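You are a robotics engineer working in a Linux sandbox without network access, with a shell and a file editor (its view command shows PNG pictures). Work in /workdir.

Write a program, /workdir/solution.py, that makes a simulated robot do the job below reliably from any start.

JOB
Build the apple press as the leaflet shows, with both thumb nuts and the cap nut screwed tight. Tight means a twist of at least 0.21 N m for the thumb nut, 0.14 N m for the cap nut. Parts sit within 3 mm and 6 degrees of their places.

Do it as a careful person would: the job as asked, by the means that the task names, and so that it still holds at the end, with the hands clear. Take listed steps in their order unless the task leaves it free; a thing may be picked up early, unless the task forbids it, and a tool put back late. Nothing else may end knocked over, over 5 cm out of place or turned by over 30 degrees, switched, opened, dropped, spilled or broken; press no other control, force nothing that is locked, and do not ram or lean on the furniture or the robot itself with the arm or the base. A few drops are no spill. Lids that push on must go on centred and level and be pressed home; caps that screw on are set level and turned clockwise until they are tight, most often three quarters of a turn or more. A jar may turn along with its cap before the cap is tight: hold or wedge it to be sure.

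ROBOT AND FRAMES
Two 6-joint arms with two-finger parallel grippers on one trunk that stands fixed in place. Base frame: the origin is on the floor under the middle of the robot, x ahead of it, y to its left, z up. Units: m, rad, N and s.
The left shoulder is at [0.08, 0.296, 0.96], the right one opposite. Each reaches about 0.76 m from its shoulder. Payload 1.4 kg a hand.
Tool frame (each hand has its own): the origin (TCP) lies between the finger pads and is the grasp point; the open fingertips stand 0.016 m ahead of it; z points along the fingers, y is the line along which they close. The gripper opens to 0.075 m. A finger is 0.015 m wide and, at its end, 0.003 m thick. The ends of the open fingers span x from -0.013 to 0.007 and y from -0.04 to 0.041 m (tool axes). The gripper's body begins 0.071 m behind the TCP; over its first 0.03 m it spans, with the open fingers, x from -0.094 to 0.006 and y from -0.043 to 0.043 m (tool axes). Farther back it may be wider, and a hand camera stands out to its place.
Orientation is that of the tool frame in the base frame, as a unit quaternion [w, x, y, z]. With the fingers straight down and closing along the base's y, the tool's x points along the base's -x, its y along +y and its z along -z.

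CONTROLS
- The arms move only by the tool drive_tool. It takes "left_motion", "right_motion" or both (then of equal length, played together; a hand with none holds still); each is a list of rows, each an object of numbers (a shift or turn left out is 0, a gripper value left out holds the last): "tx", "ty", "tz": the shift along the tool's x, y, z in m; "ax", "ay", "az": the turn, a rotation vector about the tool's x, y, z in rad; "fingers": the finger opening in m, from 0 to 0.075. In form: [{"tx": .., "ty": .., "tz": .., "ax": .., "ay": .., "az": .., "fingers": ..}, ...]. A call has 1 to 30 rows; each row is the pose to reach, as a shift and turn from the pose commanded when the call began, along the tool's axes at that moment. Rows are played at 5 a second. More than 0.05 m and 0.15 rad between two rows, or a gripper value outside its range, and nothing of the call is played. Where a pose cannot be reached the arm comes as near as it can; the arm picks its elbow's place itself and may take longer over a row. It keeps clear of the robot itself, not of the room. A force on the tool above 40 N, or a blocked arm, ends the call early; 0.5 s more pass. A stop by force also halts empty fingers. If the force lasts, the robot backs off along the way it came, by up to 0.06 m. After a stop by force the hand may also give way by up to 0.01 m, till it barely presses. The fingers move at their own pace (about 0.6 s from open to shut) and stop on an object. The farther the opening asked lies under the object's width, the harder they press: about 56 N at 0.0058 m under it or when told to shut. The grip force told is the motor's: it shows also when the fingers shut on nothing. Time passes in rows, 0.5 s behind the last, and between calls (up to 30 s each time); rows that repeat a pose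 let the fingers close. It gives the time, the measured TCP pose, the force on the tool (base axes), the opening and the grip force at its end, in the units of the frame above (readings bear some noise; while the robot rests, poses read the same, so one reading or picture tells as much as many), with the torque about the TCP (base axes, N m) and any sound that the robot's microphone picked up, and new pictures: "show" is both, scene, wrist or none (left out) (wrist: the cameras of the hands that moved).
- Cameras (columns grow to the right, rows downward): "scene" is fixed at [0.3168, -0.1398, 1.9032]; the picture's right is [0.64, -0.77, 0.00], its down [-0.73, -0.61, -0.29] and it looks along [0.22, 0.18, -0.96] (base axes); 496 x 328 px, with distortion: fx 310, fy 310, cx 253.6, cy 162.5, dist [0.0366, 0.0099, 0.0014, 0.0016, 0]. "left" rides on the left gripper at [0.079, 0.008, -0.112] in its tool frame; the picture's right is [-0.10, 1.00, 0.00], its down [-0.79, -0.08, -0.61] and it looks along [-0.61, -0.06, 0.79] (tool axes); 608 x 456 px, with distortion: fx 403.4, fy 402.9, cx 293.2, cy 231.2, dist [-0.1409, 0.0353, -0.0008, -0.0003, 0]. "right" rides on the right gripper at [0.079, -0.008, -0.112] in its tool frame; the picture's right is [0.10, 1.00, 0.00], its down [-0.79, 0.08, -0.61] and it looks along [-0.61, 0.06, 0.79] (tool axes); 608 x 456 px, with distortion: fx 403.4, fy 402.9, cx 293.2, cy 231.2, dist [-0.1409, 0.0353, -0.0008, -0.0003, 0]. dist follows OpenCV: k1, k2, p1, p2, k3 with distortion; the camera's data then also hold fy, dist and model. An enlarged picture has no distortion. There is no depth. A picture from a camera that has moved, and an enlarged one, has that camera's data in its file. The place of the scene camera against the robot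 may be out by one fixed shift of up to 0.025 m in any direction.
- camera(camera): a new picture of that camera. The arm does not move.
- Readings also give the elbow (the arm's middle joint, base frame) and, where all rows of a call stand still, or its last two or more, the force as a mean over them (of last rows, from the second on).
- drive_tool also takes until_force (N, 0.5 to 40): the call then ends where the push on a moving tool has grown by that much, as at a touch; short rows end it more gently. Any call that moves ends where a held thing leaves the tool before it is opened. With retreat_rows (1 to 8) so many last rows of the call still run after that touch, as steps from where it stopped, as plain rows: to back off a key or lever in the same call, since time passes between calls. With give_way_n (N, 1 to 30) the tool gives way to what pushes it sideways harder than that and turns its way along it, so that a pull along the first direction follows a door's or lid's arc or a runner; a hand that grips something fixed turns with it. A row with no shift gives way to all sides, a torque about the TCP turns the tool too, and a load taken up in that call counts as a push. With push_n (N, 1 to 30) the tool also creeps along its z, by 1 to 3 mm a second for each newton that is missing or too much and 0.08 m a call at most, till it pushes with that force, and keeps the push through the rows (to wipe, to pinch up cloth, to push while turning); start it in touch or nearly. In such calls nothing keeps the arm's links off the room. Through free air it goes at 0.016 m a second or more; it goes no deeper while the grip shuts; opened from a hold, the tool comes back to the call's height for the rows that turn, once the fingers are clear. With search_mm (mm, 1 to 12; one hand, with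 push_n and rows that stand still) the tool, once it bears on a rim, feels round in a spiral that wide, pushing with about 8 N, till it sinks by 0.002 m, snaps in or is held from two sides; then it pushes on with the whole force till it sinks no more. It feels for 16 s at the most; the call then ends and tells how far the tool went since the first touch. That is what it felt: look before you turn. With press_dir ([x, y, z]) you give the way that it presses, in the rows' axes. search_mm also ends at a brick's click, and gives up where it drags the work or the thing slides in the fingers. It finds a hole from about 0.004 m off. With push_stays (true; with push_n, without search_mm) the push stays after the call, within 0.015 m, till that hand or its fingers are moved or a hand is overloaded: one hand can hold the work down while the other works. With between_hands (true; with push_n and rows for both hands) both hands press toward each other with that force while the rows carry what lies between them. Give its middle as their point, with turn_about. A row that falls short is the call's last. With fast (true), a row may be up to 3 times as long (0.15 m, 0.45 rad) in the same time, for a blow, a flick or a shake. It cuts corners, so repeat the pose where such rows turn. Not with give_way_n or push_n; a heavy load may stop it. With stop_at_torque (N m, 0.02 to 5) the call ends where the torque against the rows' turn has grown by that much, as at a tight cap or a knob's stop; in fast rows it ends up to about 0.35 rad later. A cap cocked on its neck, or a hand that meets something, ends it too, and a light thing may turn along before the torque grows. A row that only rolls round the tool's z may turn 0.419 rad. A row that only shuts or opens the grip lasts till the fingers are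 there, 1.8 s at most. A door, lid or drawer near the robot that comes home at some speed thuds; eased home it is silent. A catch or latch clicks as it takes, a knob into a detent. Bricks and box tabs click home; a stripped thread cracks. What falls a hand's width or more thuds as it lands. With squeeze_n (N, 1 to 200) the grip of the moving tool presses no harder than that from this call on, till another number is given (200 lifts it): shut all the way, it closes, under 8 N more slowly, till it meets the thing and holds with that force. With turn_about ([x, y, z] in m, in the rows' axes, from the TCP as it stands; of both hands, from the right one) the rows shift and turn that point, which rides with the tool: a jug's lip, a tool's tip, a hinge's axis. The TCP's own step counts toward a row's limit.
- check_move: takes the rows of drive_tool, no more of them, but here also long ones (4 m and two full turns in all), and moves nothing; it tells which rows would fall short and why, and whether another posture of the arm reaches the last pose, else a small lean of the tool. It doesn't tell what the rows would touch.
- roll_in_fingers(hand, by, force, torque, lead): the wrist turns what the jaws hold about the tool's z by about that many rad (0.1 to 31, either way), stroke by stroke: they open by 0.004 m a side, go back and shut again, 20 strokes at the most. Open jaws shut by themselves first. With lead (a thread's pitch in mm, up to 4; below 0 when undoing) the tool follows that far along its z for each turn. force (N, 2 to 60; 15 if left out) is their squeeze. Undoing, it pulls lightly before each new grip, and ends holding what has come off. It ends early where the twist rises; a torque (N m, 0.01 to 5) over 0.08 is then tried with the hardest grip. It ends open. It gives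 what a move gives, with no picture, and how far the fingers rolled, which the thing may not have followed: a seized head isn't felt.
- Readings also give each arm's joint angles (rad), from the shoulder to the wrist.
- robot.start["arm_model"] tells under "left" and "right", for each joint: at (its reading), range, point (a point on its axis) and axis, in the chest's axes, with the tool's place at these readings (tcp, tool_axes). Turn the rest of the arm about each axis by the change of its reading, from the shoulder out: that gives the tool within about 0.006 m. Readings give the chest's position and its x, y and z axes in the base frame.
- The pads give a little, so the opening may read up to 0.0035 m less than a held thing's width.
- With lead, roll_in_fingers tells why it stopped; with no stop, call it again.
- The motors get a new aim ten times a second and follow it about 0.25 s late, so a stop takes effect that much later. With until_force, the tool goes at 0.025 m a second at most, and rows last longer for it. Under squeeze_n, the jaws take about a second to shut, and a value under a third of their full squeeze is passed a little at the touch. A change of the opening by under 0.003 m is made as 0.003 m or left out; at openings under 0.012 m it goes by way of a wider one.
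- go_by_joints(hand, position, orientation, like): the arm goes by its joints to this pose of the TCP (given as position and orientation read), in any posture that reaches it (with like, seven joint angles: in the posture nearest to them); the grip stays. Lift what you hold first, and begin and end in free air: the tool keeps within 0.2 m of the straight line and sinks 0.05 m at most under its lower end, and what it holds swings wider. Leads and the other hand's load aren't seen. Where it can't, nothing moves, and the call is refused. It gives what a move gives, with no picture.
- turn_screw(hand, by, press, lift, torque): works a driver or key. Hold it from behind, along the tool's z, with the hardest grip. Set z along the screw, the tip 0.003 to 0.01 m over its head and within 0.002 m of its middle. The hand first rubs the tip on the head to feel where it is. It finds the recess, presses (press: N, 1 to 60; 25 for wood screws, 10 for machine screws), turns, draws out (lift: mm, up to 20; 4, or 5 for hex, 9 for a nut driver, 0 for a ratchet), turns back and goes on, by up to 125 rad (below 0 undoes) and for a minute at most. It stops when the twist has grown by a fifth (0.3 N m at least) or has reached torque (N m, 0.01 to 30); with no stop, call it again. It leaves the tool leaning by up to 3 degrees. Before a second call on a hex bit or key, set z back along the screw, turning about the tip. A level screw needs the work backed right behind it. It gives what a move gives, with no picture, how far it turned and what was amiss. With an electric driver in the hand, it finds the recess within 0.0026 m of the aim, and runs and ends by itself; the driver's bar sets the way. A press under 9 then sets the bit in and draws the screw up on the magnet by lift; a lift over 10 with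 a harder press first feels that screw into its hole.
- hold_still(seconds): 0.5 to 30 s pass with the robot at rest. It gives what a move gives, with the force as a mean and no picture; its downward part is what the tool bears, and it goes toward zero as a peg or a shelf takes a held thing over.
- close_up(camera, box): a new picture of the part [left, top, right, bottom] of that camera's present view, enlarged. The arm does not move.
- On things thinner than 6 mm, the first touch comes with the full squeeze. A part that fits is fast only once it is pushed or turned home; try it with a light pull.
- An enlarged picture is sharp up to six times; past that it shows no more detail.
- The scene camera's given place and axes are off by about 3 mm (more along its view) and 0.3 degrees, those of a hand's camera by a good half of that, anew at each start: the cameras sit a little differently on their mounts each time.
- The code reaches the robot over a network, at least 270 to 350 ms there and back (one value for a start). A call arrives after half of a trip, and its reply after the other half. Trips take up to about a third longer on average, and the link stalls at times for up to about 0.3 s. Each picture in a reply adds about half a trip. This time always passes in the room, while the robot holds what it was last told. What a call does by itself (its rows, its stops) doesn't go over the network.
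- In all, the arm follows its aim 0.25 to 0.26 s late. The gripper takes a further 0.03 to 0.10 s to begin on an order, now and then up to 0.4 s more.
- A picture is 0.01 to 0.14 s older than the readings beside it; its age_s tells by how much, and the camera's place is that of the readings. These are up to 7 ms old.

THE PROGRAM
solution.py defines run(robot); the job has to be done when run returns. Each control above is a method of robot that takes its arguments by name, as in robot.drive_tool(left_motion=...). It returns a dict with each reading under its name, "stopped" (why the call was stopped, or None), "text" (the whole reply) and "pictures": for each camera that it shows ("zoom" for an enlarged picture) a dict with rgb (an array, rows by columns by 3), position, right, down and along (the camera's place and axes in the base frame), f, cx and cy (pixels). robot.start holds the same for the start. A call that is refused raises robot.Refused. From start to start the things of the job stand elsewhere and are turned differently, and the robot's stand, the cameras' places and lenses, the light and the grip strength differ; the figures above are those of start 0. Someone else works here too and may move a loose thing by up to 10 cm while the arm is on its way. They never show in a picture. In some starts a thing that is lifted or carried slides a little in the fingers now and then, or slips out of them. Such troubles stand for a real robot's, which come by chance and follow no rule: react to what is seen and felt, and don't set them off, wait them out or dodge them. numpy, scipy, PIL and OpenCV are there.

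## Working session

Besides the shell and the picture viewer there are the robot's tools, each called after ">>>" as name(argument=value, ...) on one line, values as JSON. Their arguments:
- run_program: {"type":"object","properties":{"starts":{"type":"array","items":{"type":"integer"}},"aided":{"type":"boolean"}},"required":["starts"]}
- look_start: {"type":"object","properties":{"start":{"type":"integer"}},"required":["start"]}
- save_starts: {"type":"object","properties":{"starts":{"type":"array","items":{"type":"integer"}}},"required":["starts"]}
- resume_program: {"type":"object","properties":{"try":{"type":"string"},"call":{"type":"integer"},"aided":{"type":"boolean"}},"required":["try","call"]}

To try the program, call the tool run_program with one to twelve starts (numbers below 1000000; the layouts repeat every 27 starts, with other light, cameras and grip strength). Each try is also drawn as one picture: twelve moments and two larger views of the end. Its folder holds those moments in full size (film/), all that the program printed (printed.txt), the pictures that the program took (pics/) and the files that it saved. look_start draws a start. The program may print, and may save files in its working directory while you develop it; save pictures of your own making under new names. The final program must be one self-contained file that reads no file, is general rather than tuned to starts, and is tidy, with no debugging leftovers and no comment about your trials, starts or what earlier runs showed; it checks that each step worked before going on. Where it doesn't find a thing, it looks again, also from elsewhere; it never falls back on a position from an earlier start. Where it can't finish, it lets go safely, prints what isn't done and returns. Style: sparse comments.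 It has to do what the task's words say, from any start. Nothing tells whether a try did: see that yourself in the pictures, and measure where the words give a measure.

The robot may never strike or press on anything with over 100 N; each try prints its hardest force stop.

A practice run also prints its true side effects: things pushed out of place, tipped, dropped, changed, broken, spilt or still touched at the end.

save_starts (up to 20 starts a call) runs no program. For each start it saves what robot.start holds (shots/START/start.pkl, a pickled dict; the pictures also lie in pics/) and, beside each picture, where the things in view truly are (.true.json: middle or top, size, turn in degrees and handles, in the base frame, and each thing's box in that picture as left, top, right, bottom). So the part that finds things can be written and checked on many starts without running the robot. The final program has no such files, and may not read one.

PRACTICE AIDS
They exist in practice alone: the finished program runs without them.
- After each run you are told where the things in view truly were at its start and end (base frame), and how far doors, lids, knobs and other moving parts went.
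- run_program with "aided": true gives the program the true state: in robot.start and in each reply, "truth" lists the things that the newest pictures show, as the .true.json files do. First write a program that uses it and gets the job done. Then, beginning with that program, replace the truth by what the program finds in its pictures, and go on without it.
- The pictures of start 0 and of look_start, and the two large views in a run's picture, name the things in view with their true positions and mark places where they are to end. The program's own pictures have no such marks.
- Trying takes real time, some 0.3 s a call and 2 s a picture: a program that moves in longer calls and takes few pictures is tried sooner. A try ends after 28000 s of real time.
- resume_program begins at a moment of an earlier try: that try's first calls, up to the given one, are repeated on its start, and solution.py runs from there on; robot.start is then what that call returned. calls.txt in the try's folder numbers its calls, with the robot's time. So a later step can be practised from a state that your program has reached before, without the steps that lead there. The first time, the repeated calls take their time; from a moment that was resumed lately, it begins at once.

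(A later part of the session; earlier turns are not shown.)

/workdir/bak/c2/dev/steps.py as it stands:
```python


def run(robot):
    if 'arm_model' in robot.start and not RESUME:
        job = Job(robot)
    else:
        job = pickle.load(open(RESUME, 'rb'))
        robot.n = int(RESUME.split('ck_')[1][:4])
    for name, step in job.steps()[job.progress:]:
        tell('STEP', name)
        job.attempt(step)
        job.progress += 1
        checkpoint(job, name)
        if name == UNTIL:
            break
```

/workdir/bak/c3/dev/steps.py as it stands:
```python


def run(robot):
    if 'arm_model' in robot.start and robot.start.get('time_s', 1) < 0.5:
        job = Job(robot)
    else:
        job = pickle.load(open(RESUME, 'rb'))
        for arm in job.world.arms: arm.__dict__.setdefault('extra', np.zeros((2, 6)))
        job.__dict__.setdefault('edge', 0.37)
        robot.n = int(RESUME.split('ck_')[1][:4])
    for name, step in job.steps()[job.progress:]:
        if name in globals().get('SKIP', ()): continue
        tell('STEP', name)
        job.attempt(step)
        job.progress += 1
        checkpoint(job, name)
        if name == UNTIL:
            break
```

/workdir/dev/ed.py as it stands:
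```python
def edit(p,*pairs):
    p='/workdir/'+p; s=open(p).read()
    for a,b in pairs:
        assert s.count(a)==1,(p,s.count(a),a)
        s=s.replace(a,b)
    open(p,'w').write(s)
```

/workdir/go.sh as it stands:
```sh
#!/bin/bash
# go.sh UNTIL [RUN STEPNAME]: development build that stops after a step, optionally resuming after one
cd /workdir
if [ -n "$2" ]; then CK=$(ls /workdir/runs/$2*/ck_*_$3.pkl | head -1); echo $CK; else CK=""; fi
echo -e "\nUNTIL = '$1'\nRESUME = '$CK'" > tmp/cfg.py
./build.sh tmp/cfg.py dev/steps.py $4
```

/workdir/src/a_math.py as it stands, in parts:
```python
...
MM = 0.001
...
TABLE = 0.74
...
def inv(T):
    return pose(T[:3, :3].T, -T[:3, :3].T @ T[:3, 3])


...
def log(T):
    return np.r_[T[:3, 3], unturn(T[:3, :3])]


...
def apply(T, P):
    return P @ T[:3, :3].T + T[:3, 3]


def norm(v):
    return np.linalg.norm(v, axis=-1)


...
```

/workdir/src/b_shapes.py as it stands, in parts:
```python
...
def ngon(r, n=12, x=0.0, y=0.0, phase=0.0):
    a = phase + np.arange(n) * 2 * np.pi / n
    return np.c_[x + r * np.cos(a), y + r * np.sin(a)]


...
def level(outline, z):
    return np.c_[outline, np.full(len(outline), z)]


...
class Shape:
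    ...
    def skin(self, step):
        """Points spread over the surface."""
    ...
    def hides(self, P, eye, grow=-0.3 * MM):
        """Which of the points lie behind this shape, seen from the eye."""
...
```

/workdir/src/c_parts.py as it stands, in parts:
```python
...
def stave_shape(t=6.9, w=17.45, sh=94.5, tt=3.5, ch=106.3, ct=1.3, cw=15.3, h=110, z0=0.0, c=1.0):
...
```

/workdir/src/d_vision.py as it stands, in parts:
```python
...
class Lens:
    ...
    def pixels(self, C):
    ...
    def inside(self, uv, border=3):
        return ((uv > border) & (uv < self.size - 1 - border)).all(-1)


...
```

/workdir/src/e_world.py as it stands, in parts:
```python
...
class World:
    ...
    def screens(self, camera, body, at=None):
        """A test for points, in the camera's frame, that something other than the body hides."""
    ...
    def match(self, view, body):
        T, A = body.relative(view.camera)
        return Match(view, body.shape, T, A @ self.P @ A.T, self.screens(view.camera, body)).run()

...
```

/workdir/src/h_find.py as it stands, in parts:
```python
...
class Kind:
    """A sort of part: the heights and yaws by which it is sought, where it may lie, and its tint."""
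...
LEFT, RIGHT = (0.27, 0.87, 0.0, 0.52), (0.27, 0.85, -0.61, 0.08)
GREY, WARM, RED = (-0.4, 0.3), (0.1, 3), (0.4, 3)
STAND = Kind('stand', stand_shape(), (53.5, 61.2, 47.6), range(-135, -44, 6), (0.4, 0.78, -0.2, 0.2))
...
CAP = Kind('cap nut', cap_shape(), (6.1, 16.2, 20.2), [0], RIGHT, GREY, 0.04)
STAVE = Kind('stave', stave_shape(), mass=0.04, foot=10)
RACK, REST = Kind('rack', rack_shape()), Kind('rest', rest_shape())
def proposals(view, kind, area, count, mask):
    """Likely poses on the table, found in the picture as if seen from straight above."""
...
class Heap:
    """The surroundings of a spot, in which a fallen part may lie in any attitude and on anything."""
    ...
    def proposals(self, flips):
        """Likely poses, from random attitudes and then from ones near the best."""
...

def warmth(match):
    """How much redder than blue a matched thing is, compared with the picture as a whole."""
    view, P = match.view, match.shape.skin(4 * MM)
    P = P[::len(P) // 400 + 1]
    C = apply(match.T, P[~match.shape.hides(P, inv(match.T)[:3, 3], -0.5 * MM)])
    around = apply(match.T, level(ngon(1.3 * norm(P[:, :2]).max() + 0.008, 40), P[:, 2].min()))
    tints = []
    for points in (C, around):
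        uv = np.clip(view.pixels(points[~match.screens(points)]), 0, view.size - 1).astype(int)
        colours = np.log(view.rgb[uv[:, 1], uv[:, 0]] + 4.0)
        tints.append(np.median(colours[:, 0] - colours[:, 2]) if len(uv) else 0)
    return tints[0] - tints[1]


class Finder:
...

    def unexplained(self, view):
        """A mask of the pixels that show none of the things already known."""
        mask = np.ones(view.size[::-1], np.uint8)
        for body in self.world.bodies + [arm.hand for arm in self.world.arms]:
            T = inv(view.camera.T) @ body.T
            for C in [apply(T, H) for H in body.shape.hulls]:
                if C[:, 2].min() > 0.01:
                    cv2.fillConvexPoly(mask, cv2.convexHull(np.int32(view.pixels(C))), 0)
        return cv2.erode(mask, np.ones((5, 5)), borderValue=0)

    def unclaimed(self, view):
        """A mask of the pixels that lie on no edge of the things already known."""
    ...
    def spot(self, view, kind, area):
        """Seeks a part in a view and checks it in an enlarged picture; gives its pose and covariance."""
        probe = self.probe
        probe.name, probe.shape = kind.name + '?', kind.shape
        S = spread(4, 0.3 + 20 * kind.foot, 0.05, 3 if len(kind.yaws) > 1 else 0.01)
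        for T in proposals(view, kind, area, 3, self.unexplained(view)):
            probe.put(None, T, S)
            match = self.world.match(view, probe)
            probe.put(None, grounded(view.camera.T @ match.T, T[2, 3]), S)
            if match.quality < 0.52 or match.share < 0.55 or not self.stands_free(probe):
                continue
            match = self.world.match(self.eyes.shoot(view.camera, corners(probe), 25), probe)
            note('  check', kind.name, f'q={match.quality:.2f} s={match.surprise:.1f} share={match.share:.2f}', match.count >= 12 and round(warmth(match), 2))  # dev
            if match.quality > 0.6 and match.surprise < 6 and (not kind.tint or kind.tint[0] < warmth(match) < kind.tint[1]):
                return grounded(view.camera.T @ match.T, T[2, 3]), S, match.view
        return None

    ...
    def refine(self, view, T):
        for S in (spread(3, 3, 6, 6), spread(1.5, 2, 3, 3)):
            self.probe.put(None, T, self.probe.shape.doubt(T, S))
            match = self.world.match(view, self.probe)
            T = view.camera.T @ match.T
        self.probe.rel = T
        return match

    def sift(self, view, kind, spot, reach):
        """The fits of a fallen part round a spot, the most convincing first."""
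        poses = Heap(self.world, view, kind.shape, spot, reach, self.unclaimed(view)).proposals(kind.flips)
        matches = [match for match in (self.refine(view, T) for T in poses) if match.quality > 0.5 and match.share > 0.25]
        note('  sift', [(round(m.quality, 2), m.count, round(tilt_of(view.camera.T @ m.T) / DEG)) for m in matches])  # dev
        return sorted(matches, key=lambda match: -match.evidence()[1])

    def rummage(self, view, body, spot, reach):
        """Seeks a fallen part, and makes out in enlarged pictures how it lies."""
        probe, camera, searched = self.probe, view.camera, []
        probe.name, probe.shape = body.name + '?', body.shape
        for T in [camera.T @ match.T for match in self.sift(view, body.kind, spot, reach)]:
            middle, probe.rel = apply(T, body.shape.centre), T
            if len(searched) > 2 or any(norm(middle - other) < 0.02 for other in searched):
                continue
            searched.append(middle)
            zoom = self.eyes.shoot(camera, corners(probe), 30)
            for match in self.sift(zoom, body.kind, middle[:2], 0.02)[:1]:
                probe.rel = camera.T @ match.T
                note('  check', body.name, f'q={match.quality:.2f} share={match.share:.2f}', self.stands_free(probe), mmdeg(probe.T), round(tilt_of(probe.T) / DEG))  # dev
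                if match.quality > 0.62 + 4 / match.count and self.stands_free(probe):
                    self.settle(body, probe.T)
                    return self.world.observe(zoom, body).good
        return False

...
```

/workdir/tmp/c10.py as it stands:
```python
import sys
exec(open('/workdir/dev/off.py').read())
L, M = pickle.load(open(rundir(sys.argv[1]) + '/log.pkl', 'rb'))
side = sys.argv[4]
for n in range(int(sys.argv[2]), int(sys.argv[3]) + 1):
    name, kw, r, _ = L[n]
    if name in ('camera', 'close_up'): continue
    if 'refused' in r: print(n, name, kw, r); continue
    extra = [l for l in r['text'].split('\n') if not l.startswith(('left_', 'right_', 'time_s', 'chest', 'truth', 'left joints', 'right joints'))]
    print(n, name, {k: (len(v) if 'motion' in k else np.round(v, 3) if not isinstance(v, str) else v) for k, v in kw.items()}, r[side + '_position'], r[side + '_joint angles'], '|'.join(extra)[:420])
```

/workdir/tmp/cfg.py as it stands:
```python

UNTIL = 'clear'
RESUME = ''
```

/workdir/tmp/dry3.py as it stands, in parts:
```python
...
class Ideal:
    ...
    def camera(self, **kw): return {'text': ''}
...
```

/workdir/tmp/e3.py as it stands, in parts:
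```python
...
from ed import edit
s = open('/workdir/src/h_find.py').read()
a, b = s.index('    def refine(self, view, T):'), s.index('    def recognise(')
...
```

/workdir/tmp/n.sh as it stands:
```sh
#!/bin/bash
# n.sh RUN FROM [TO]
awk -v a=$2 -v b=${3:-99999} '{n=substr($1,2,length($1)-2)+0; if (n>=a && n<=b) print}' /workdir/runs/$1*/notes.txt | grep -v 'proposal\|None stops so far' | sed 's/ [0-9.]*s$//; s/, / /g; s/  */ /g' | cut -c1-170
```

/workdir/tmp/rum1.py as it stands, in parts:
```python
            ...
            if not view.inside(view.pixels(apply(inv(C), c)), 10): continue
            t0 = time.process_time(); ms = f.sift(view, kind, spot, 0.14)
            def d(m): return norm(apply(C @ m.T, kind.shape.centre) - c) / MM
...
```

View /workdir/tmp/s1.png

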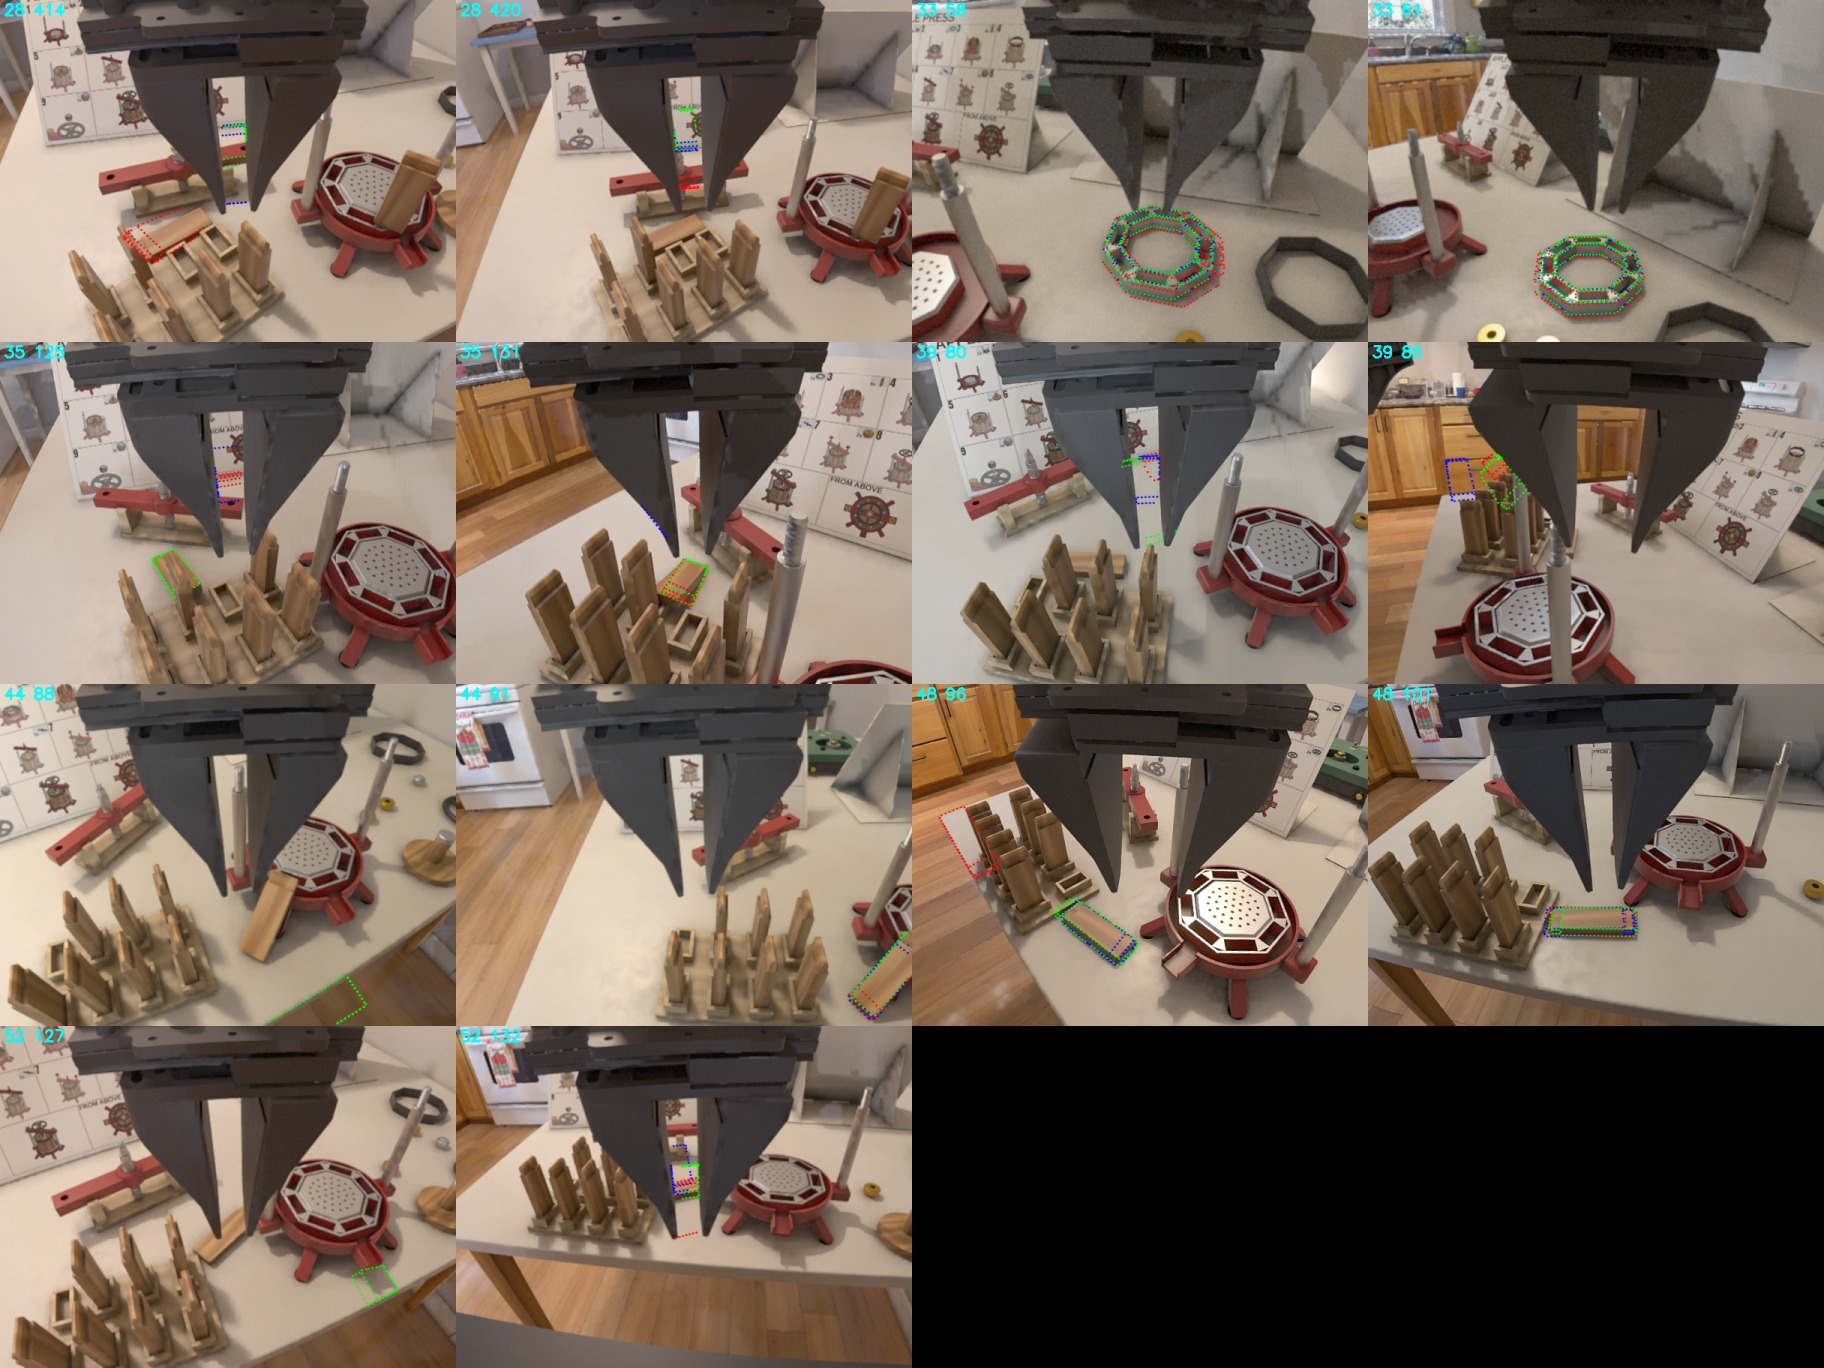

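```bash
cd /workdir; python - <<'EOF'
exec(open('/workdir/dev/ed.py').read())
edit('src/h_find.py',
("STAVE = Kind('stave', stave_shape(), mass=0.04, foot=10)","STAVE = Kind('stave', stave_shape(), tint=OAK, mass=0.04, foot=10)"),
("GREY, WARM, RED = (-0.4, 0.3), (0.1, 3), (0.4, 3)","GREY, WARM, OAK, RED = (-0.4, 0.3), (0.1, 3), (0.2, 3), (0.4, 3)"),
('''def warmth(match):
    """How much redder than blue a matched thing is, compared with the picture as a whole."""
    view, P = match.view, match.shape.skin(4 * MM)
    P = P[::len(P) // 400 + 1]
    C = apply(match.T, P[~match.shape.hides(P, inv(match.T)[:3, 3], -0.5 * MM)])
    around = apply(match.T, level(ngon(1.3 * norm(P[:, :2]).max() + 0.008, 40), P[:, 2].min()))
    tints = []
    for points in (C, around):
        uv = np.clip(view.pixels(points[~match.screens(points)]), 0, view.size - 1).astype(int)
        colours = np.log(view.rgb[uv[:, 1], uv[:, 0]] + 4.0)
        tints.append(np.median(colours[:, 0] - colours[:, 2]) if len(uv) else 0)
    return tints[0] - tints[1]
''','''def redness(rgb):
    return np.log((rgb[..., 0] + 4.0) / (rgb[..., 2] + 4.0))


def redness_at(match, C):
    uv = match.view.pixels(C[~match.screens(C)])
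    u, v = uv[match.view.inside(uv, 0)].astype(int).T
    return np.median(redness(match.view.rgb[v, u])) if len(u) else 0


def surface(match):
    P = match.shape.skin(4 * MM)
    P = P[::len(P) // 400 + 1]
    return apply(match.T, P[~match.shape.hides(P, inv(match.T)[:3, 3], -0.5 * MM)])


def warmth(match):
    """How much redder than blue a standing thing is, compared with the table round it."""
    P = match.shape.corners
    around = apply(match.T, level(ngon(1.3 * norm(P[:, :2]).max() + 0.008, 40), P[:, 2].min()))
    return redness_at(match, surface(match)) - redness_at(match, around)
'''),
('''    def unexplained(self, view):
        """A mask of the pixels that show none of the things already known."""
        mask = np.ones(view.size[::-1], np.uint8)
        for body in self.world.bodies + [arm.hand for arm in self.world.arms]:
''','''    def unexplained(self, view, bodies):
        """A mask of the pixels that show neither a hand nor one of these things."""
        mask = np.ones(view.size[::-1], np.uint8)
        for body in bodies + [arm.hand for arm in self.world.arms]:
'''),
('''        mask = np.ones(view.size[::-1], np.uint8)
        for body in self.world.bodies + [arm.hand for arm in self.world.arms]:
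            T = inv(view.camera.T) @ body.T
            P = body''','''        mask = cv2.erode(self.unexplained(view, []), np.ones((7, 7)))
        for body in self.world.bodies:
            T = inv(view.camera.T) @ body.T
            P = body'''),
("3, self.unexplained(view))","3, self.unexplained(view, self.world.bodies))"),
('''    def sift(self, view, kind, spot, reach):
        """The fits of a fallen part round a spot, the most convincing first."""
        poses = Heap(self.world, view, kind.shape, spot, reach, self.unclaimed(view)).proposals(kind.flips)
        matches = [match for match in (self.refine(view, T) for T in poses) if match.quality > 0.5 and match.share > 0.25]
''','''    def table_redness(self, view):
        free = self.unexplained(view, self.world.bodies)
        grid = level(np.mgrid[0.4:0.7:0.01, -0.5:0.35:0.01].reshape(2, -1).T, TABLE)
        uv = view.pixels(apply(inv(view.camera.T), grid))
        u, v = uv[view.inside(uv)].astype(int).T
        return np.median(np.r_[redness(view.rgb[v, u])[free[v, u] > 0], 0])

    def sift(self, view, kind, spot, reach, tint):
        """The fits of a fallen part round a spot, the most convincing first."""
        tinted = cv2.inRange(redness(cv2.blur(view.rgb, (3, 3))), *tint) > 0
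        mask = self.unclaimed(view) * cv2.dilate(np.uint8(tinted), np.ones((7, 7)))
        matches = [self.refine(view, T) for T in Heap(self.world, view, kind.shape, spot, reach, mask).proposals(kind.flips)]
        matches = [match for match in matches if match.quality > 0.5 and match.share > 0.35
                   and tint[0] < redness_at(match, surface(match)) < tint[1]]
'''),
('''        for T in [camera.T @ match.T for match in self.sift(view, body.kind, spot, reach)]:''',
'''        tint = self.table_redness(view) + body.kind.tint
        for T in [camera.T @ match.T for match in self.sift(view, body.kind, spot, reach, tint)]:'''),
("self.sift(zoom, body.kind, middle[:2], 0.02)[:1]","self.sift(zoom, body.kind, middle[:2], 0.02, tint)[:1]"))
EOF
sed -i 's/ms = f.sift(view, kind, spot, 0.14)/ms = f.sift(view, kind, spot, 0.14, f.table_redness(view) + np.array(kind.tint))/' tmp/rum1.py; sed -i 's/self.table_redness(view) + body.kind.tint/self.table_redness(view) + np.array(body.kind.tint)/' src/h_find.py
./go.sh clear; cd tmp/w1; (python ../rum1.py stave 0 3 > ../r0.txt 2>&1 &); python ../rum1.py stave 1 3; sleep 20; cat ../r0.txt
```

```text
28 414 stave 90 13s *14 t85 q0.80 0.74 e2.6 s0.6 | 23 t92 q0.73 0.70 e2.3 s0.6 | 19 t102 q0.65 0.60 e1.3 s0.9 | 19 t93 q0.71 0.61 e1.3 s0.7
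28 420 stave 90 13s *11 t84 q0.82 0.82 e3.0 s0.5 | 19 t90 q0.74 0.72 e2.2 s0.6 | 111 t120 q0.64 0.61 e1.7 s1.0 | *8 t96 q0.72 0.63 e1.3 s0.6
28 426 stave 90 13s *10 t90 q0.78 0.76 e3.2 s0.8 | *7 t90 q0.75 0.73 e2.6 s0.7 | 178 t103 q0.65 0.63 e2.2 s1.0 | 70 t108 q0.66 0.65 e2.1 s0.8
35 149 stave 129 12s 123 t96 q0.58 0.58 e1.3 s0.9 | 87 t88 q0.56 0.57 e1.0 s0.9 | 80 t143 q0.55 0.54 e0.5 s1.0
35 153 stave 129 13s 113 t77 q0.57 0.58 e1.3 s0.9 | 88 t58 q0.53 0.56 e0.9 s0.9
39 111 stave 90 13s 92 t85 q0.72 0.75 e3.8 s0.8 | 17 t87 q0.72 0.74 e2.4 s0.5 | *10 t88 q0.70 0.70 e2.0 s0.6 | 93 t110 q0.61 0.59 e1.5 s0.8
39 115 stave 90 12s *2 t90 q0.81 0.79 e4.7 s0.7 | *6 t88 q0.69 0.71 e3.5 s0.8 | 67 t93 q0.62 0.64 e2.4 s0.8 | 29 t121 q0.65 0.68 e1.8 s0.6
39 118 stave 90 12s *2 t89 q0.79 0.78 e2.5 s0.8 | *8 t89 q0.72 0.70 e1.7 s0.7 | 51 t6 q0.65 0.66 e1.6 s0.8 | 138 t110 q0.55 0.60 e1.3 s1.0
44 407 stave 52 14s 120 t86 q0.50 0.51 e0.1 s1.0 | 120 t74 q0.56 0.50 e-0.0 s1.0 | 134 t99 q0.56 0.48 e-0.2 s1.0 | 112 t68 q0.52 0.46 e-0.5 s1.0
44 414 stave 52 13s *10 t45 q0.74 0.74 e3.1 s1.0 | *13 t97 q0.63 0.59 e1.0 s1.0 | 146 t106 q0.63 0.57 e0.6 s0.6
44 419 stave 52 13s 112 t97 q0.56 0.52 e0.2 s1.0
52 127 stave 90 12s 
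52 132 stave 90 12s 172 t91 q0.64 0.65 e2.3 s0.9 | 169 t76 q0.61 0.63 e1.9 s1.0 | 134 t111 q0.57 0.60 e1.3 s0.7 | 185 t45 q0.60 0.60 e1.2 s1.0
52 135 stave 90 12s *5 t89 q0.70 0.70 e2.0 s0.7 | *4 t89 q0.69 0.61 e1.1 s0.7 | 224 t47 q0.50 0.48 e-0.3 s1.0 | 44 t84 q0.53 0.41 e-0.7 s0.6
28 86 stave 0 13s 199 t106 q0.70 0.71 e2.0 s1.0 | 212 t103 q0.74 0.69 e1.7 s1.0 | 183 t77 q0.60 0.53 e0.3 s1.0 | 182 t74 q0.53 0.43 e-0.9 s1.0
28 93 stave 0 11s 17 t24 q0.66 0.65 e2.3 s1.0 | 199 t126 q0.77 0.75 e2.0 s0.7 | 51 t131 q0.68 0.65 e1.4 s1.0 | 90 t76 q0.66 0.65 e1.4 s0.7
35 125 stave 107 14s *13 t111 q0.73 0.72 e2.2 s0.8 | 184 t82 q0.60 0.62 e1.5 s1.0 | 174 t91 q0.53 0.55 e0.9 s1.0 | 150 t91 q0.51 0.52 e0.4 s1.0
35 131 stave 107 13s *7 t107 q0.79 0.77 e3.5 s0.9 | 19 t106 q0.77 0.75 e3.1 s0.9 | 24 t79 q0.51 0.48 e-0.2 s0.9
39 80 stave 90 13s *11 t79 q0.64 0.66 e1.8 s0.6 | 21 t91 q0.61 0.61 e1.2 s0.6 | 23 t110 q0.59 0.55 e0.5 s0.5
39 86 stave 90 12s 231 t71 q0.69 0.62 e1.3 s1.0 | 252 t21 q0.66 0.61 e1.3 s1.0 | 282 t88 q0.64 0.64 e1.2 s0.7 | 208 t80 q0.57 0.53 e0.3 s0.9
39 90 stave 90 12s *5 t77 q0.81 0.82 e3.8 s0.5 | *3 t89 q0.76 0.76 e3.3 s0.7 | *4 t90 q0.77 0.77 e3.0 s0.6 | 56 t107 q0.66 0.66 e2.4 s0.7
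44 88 stave 48 13s *14 t54 q0.70 0.71 e3.6 s1.0 | 123 t72 q0.55 0.44 e-1.0 s1.0
44 91 stave 48 13s 23 t72 q0.75 0.76 e2.4 s0.7 | *11 t119 q0.74 0.68 e2.2 s0.8 | *10 t78 q0.76 0.72 e2.2 s0.7 | *12 t127 q0.67 0.67 e1.7 s0.8
44 97 stave 48 13s *9 t49 q0.78 0.72 e4.0 s1.0 | 33 t76 q0.66 0.57 e0.8 s1.0 | 42 t108 q0.62 0.55 e0.5 s1.0 | *11 t95 q0.57 0.53 e0.4 s0.9
48 96 stave 90 12s *6 t92 q0.69 0.68 e2.8 s1.0 | 119 t89 q0.66 0.60 e1.2 s0.7 | 117 t93 q0.59 0.49 e-0.1 s0.9
48 101 stave 90 12s *5 t88 q0.80 0.79 e3.9 s1.0 | *6 t88 q0.79 0.77 e3.6 s1.0 | *3 t86 q0.78 0.77 e3.6 s1.0 | *6 t98 q0.66 0.63 e2.2 s1.0
52 431 stave 90 12s *10 t90 q0.76 0.75 e3.7 s0.8 | 20 t95 q0.51 0.55 e0.8 s0.9 | 17 t90 q0.56 0.55 e0.7 s0.8 | 16 t92 q0.58 0.52 e0.3 s0.8
52 434 stave 90 12s 19 t95 q0.54 0.57 e0.9 s0.8 | 18 t91 q0.62 0.52 e0.3 s0.9 | 155 t101 q0.53 0.51 e0.1 s0.6
52 438 stave 90 12s *4 t80 q0.70 0.71 e1.8 s0.5 | *14 t98 q0.62 0.53 e0.4 s0.6 | 89 t106 q0.56 0.50 e0.0 s1.0 | 121 t83 q0.52 0.45 e-0.6 s1.0
2 e0.1 s1.0 | 170 t99 q0.54 0.40 e-1.1 s1.0
```

```bash
cd /workdir; tmp/n.sh 040_start52 28 50 | tail -32; tmp/n.sh 040_start52 81 92 | tail -22; cd tmp/w1; python ../c10.py 040_start52 33 42 right | cut -c1-250
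```

```text
[28] 63s see right f403 stand: n=313 q=0.78 s=1.1 ok [1.5 0.6 0.9 -0.1 -0.1 -0.2]
[28] 63s see right f403 ring: n=266 q=0.74 s=1.0 ok [0.2 -0.2 -0.8 0.1 -0.1 -0.0]
[29] 63s check wheel q=0.74 s=1.1 share=0.96 -0.03
[29] 63s see right f1027 wheel: n=583 q=0.74 s=1.4 ok [-0.1 0.0 0.7 0.1 0.4 0.0]
[30] 63s check plate q=0.82 s=2.3 share=0.87 0.5
[30] 63s see right f1102 plate: n=316 q=0.81 s=2.3 ok [-0.0 0.0 -2.1 0.1 -0.2 -0.0]
[30] 63s STEP stand
[33] 73s see left f403 stand: n=306 q=0.70 s=1.6 ok [-1.2 -0.1 -0.1 0.2 -0.0 0.2]
[35] 76s see left f403 stand: n=288 q=0.70 s=1.7 ok [-0.2 0.2 -0.1 0.2 0.1 -0.0]
[36] 79s reach miss [ 0.4 -1.3 3.2] [0.3 -0.4 0.2]
[37] 81s reach miss [-0.9 -0.1 -2.6] [0.3 -0.5 0.2]
[38] 82s reach miss [-2.5 1.1 -2.8] [0.1 0.0 0.3]
[41] 88s SETBACK the fingers met something at the stand haul
[45] 100s see left f403 stand: n=299 q=0.71 s=0.9 ok [-0.1 0.5 1.0 0.1 -0.1 0.1]
[47] 103s see left f403 stand: n=299 q=0.69 s=2.2 ok [0.5 -0.8 -0.7 0.1 0.2 -0.1]
[48] 106s reach miss [1.8 0.9 2.4] [-0.0 -0.4 -0.2]
[49] 108s reach miss [1. 1. 0.1] [-0.0 -0.4 -0.1]
[50] 110s closed 26.9 of 27.0 55.3
[81] 209s see right f928 ring: n=358 q=0.83 s=2.9 ok [1.2 1.4 0.6 0.1 0.1 0.2]
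[81] 209s found ring [577.3 -209.2 750.0 6.3 5.9 53.2] 8 low -0.6
[81] 209s plan right ring cost 1.8 pitch 32 width 20.8 [0.04 0.04 0.019]
[83] 225s see right f565 ring: n=376 q=0.74 s=2.5 ok [0.1 -0.9 -0.0 -0.1 -0.4 0.2]
[84] 228s reach miss [1.5 0.4 3.3] [0.1 -0.2 -0.1]
[85] 230s reach miss [2.4 0.9 2.3] [-0.0 -0.5 -0.1]
[86] 232s reach miss [1.2 0.8 3.2] [-0.2 -1.2 -0.2]
[88] 236s SETBACK the fingers met something at the ring take
[89] 240s plan right ring cost 2.0 pitch 25 width 20.8 [-0.04 -0.04 0.019]
[91] 251s see right f543 ring: n=409 q=0.74 s=0.8 ok [0.5 0.5 0.4 -0.0 -0.1 0.1]
34 drive_tool {'left_motion': 6} [0.3887, -0.2654, 0.9882] [0.094, 0.197, 0.0, 1.559, 1.176, 1.569, 0.07] 
36 drive_tool {'left_motion': 7} [0.3886, -0.2653, 0.9882] [0.094, 0.197, 0.0, 1.56, 1.176, 1.569, 0.07] 
37 drive_tool {'left_motion': 4} [0.3885, -0.2652, 0.9882] [0.094, 0.197, 0.0, 1.56, 1.176, 1.569, 0.07] 
38 drive_tool {'left_motion': 4} [0.3884, -0.2652, 0.9882] [0.096, 0.197, 0.0, 1.56, 1.176, 1.569, 0.07] 
39 drive_tool {'left_motion': 4} [0.3883, -0.2651, 0.9881] [0.096, 0.197, 0.0, 1.56, 1.176, 1.569, 0.07] 
40 drive_tool {'left_motion': 2} [0.3883, -0.2651, 0.9881] [0.096, 0.197, 0.0, 1.56, 1.176, 1.569, 0.07] 
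41 drive_tool {'left_motion': 7} [0.3882, -0.265, 0.9881] [0.096, 0.195, 0.0, 1.562, 1.176, 1.569, 0.07] 
42 drive_tool {'left_motion': 17} [0.3881, -0.2649, 0.9883] [0.096, 0.195, 0.0, 1.562, 1.175, 1.569, 0.07] 
```

```bash
cd /workdir; ls; wc -l src/*.py; cat build.sh go.sh; ls runs | tail -5
```

```text
bak
build.sh
dev
go.sh
pics
runs
shots
solution.py
src
start0
tmp
   120 src/a_math.py
   172 src/b_shapes.py
   152 src/c_parts.py
   205 src/d_vision.py
   122 src/e_world.py
   460 src/f_arm.py
    98 src/g_see.py
   306 src/h_find.py
   298 src/i_plan.py
   346 src/j_handle.py
   136 src/j_screw.py
   332 src/k_job.py
    12 src/l_run.py
  2759 total
#!/bin/bash
# build.sh [extra files]: development build; build.sh final: the program alone
cd /workdir
if [ "$1" = final ]; then cat src/*.py | grep -v '# dev$' > solution.py; else (echo "__name__='sol'"; cat src/*.py "$@" dev/wrap.py) > solution.py; fi
python -c "import ast;ast.parse(open('/workdir/solution.py').read())"
#!/bin/bash
# go.sh UNTIL [RUN STEPNAME]: development build that stops after a step, optionally resuming after one
cd /workdir
if [ -n "$2" ]; then CK=$(ls /workdir/runs/$2*/ck_*_$3.pkl | head -1); echo $CK; else CK=""; fi
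echo -e "\nUNTIL = '$1'\nRESUME = '$CK'" > tmp/cfg.py
./build.sh tmp/cfg.py dev/steps.py $4
040_start35
040_start39
040_start44
040_start48
040_start52
```

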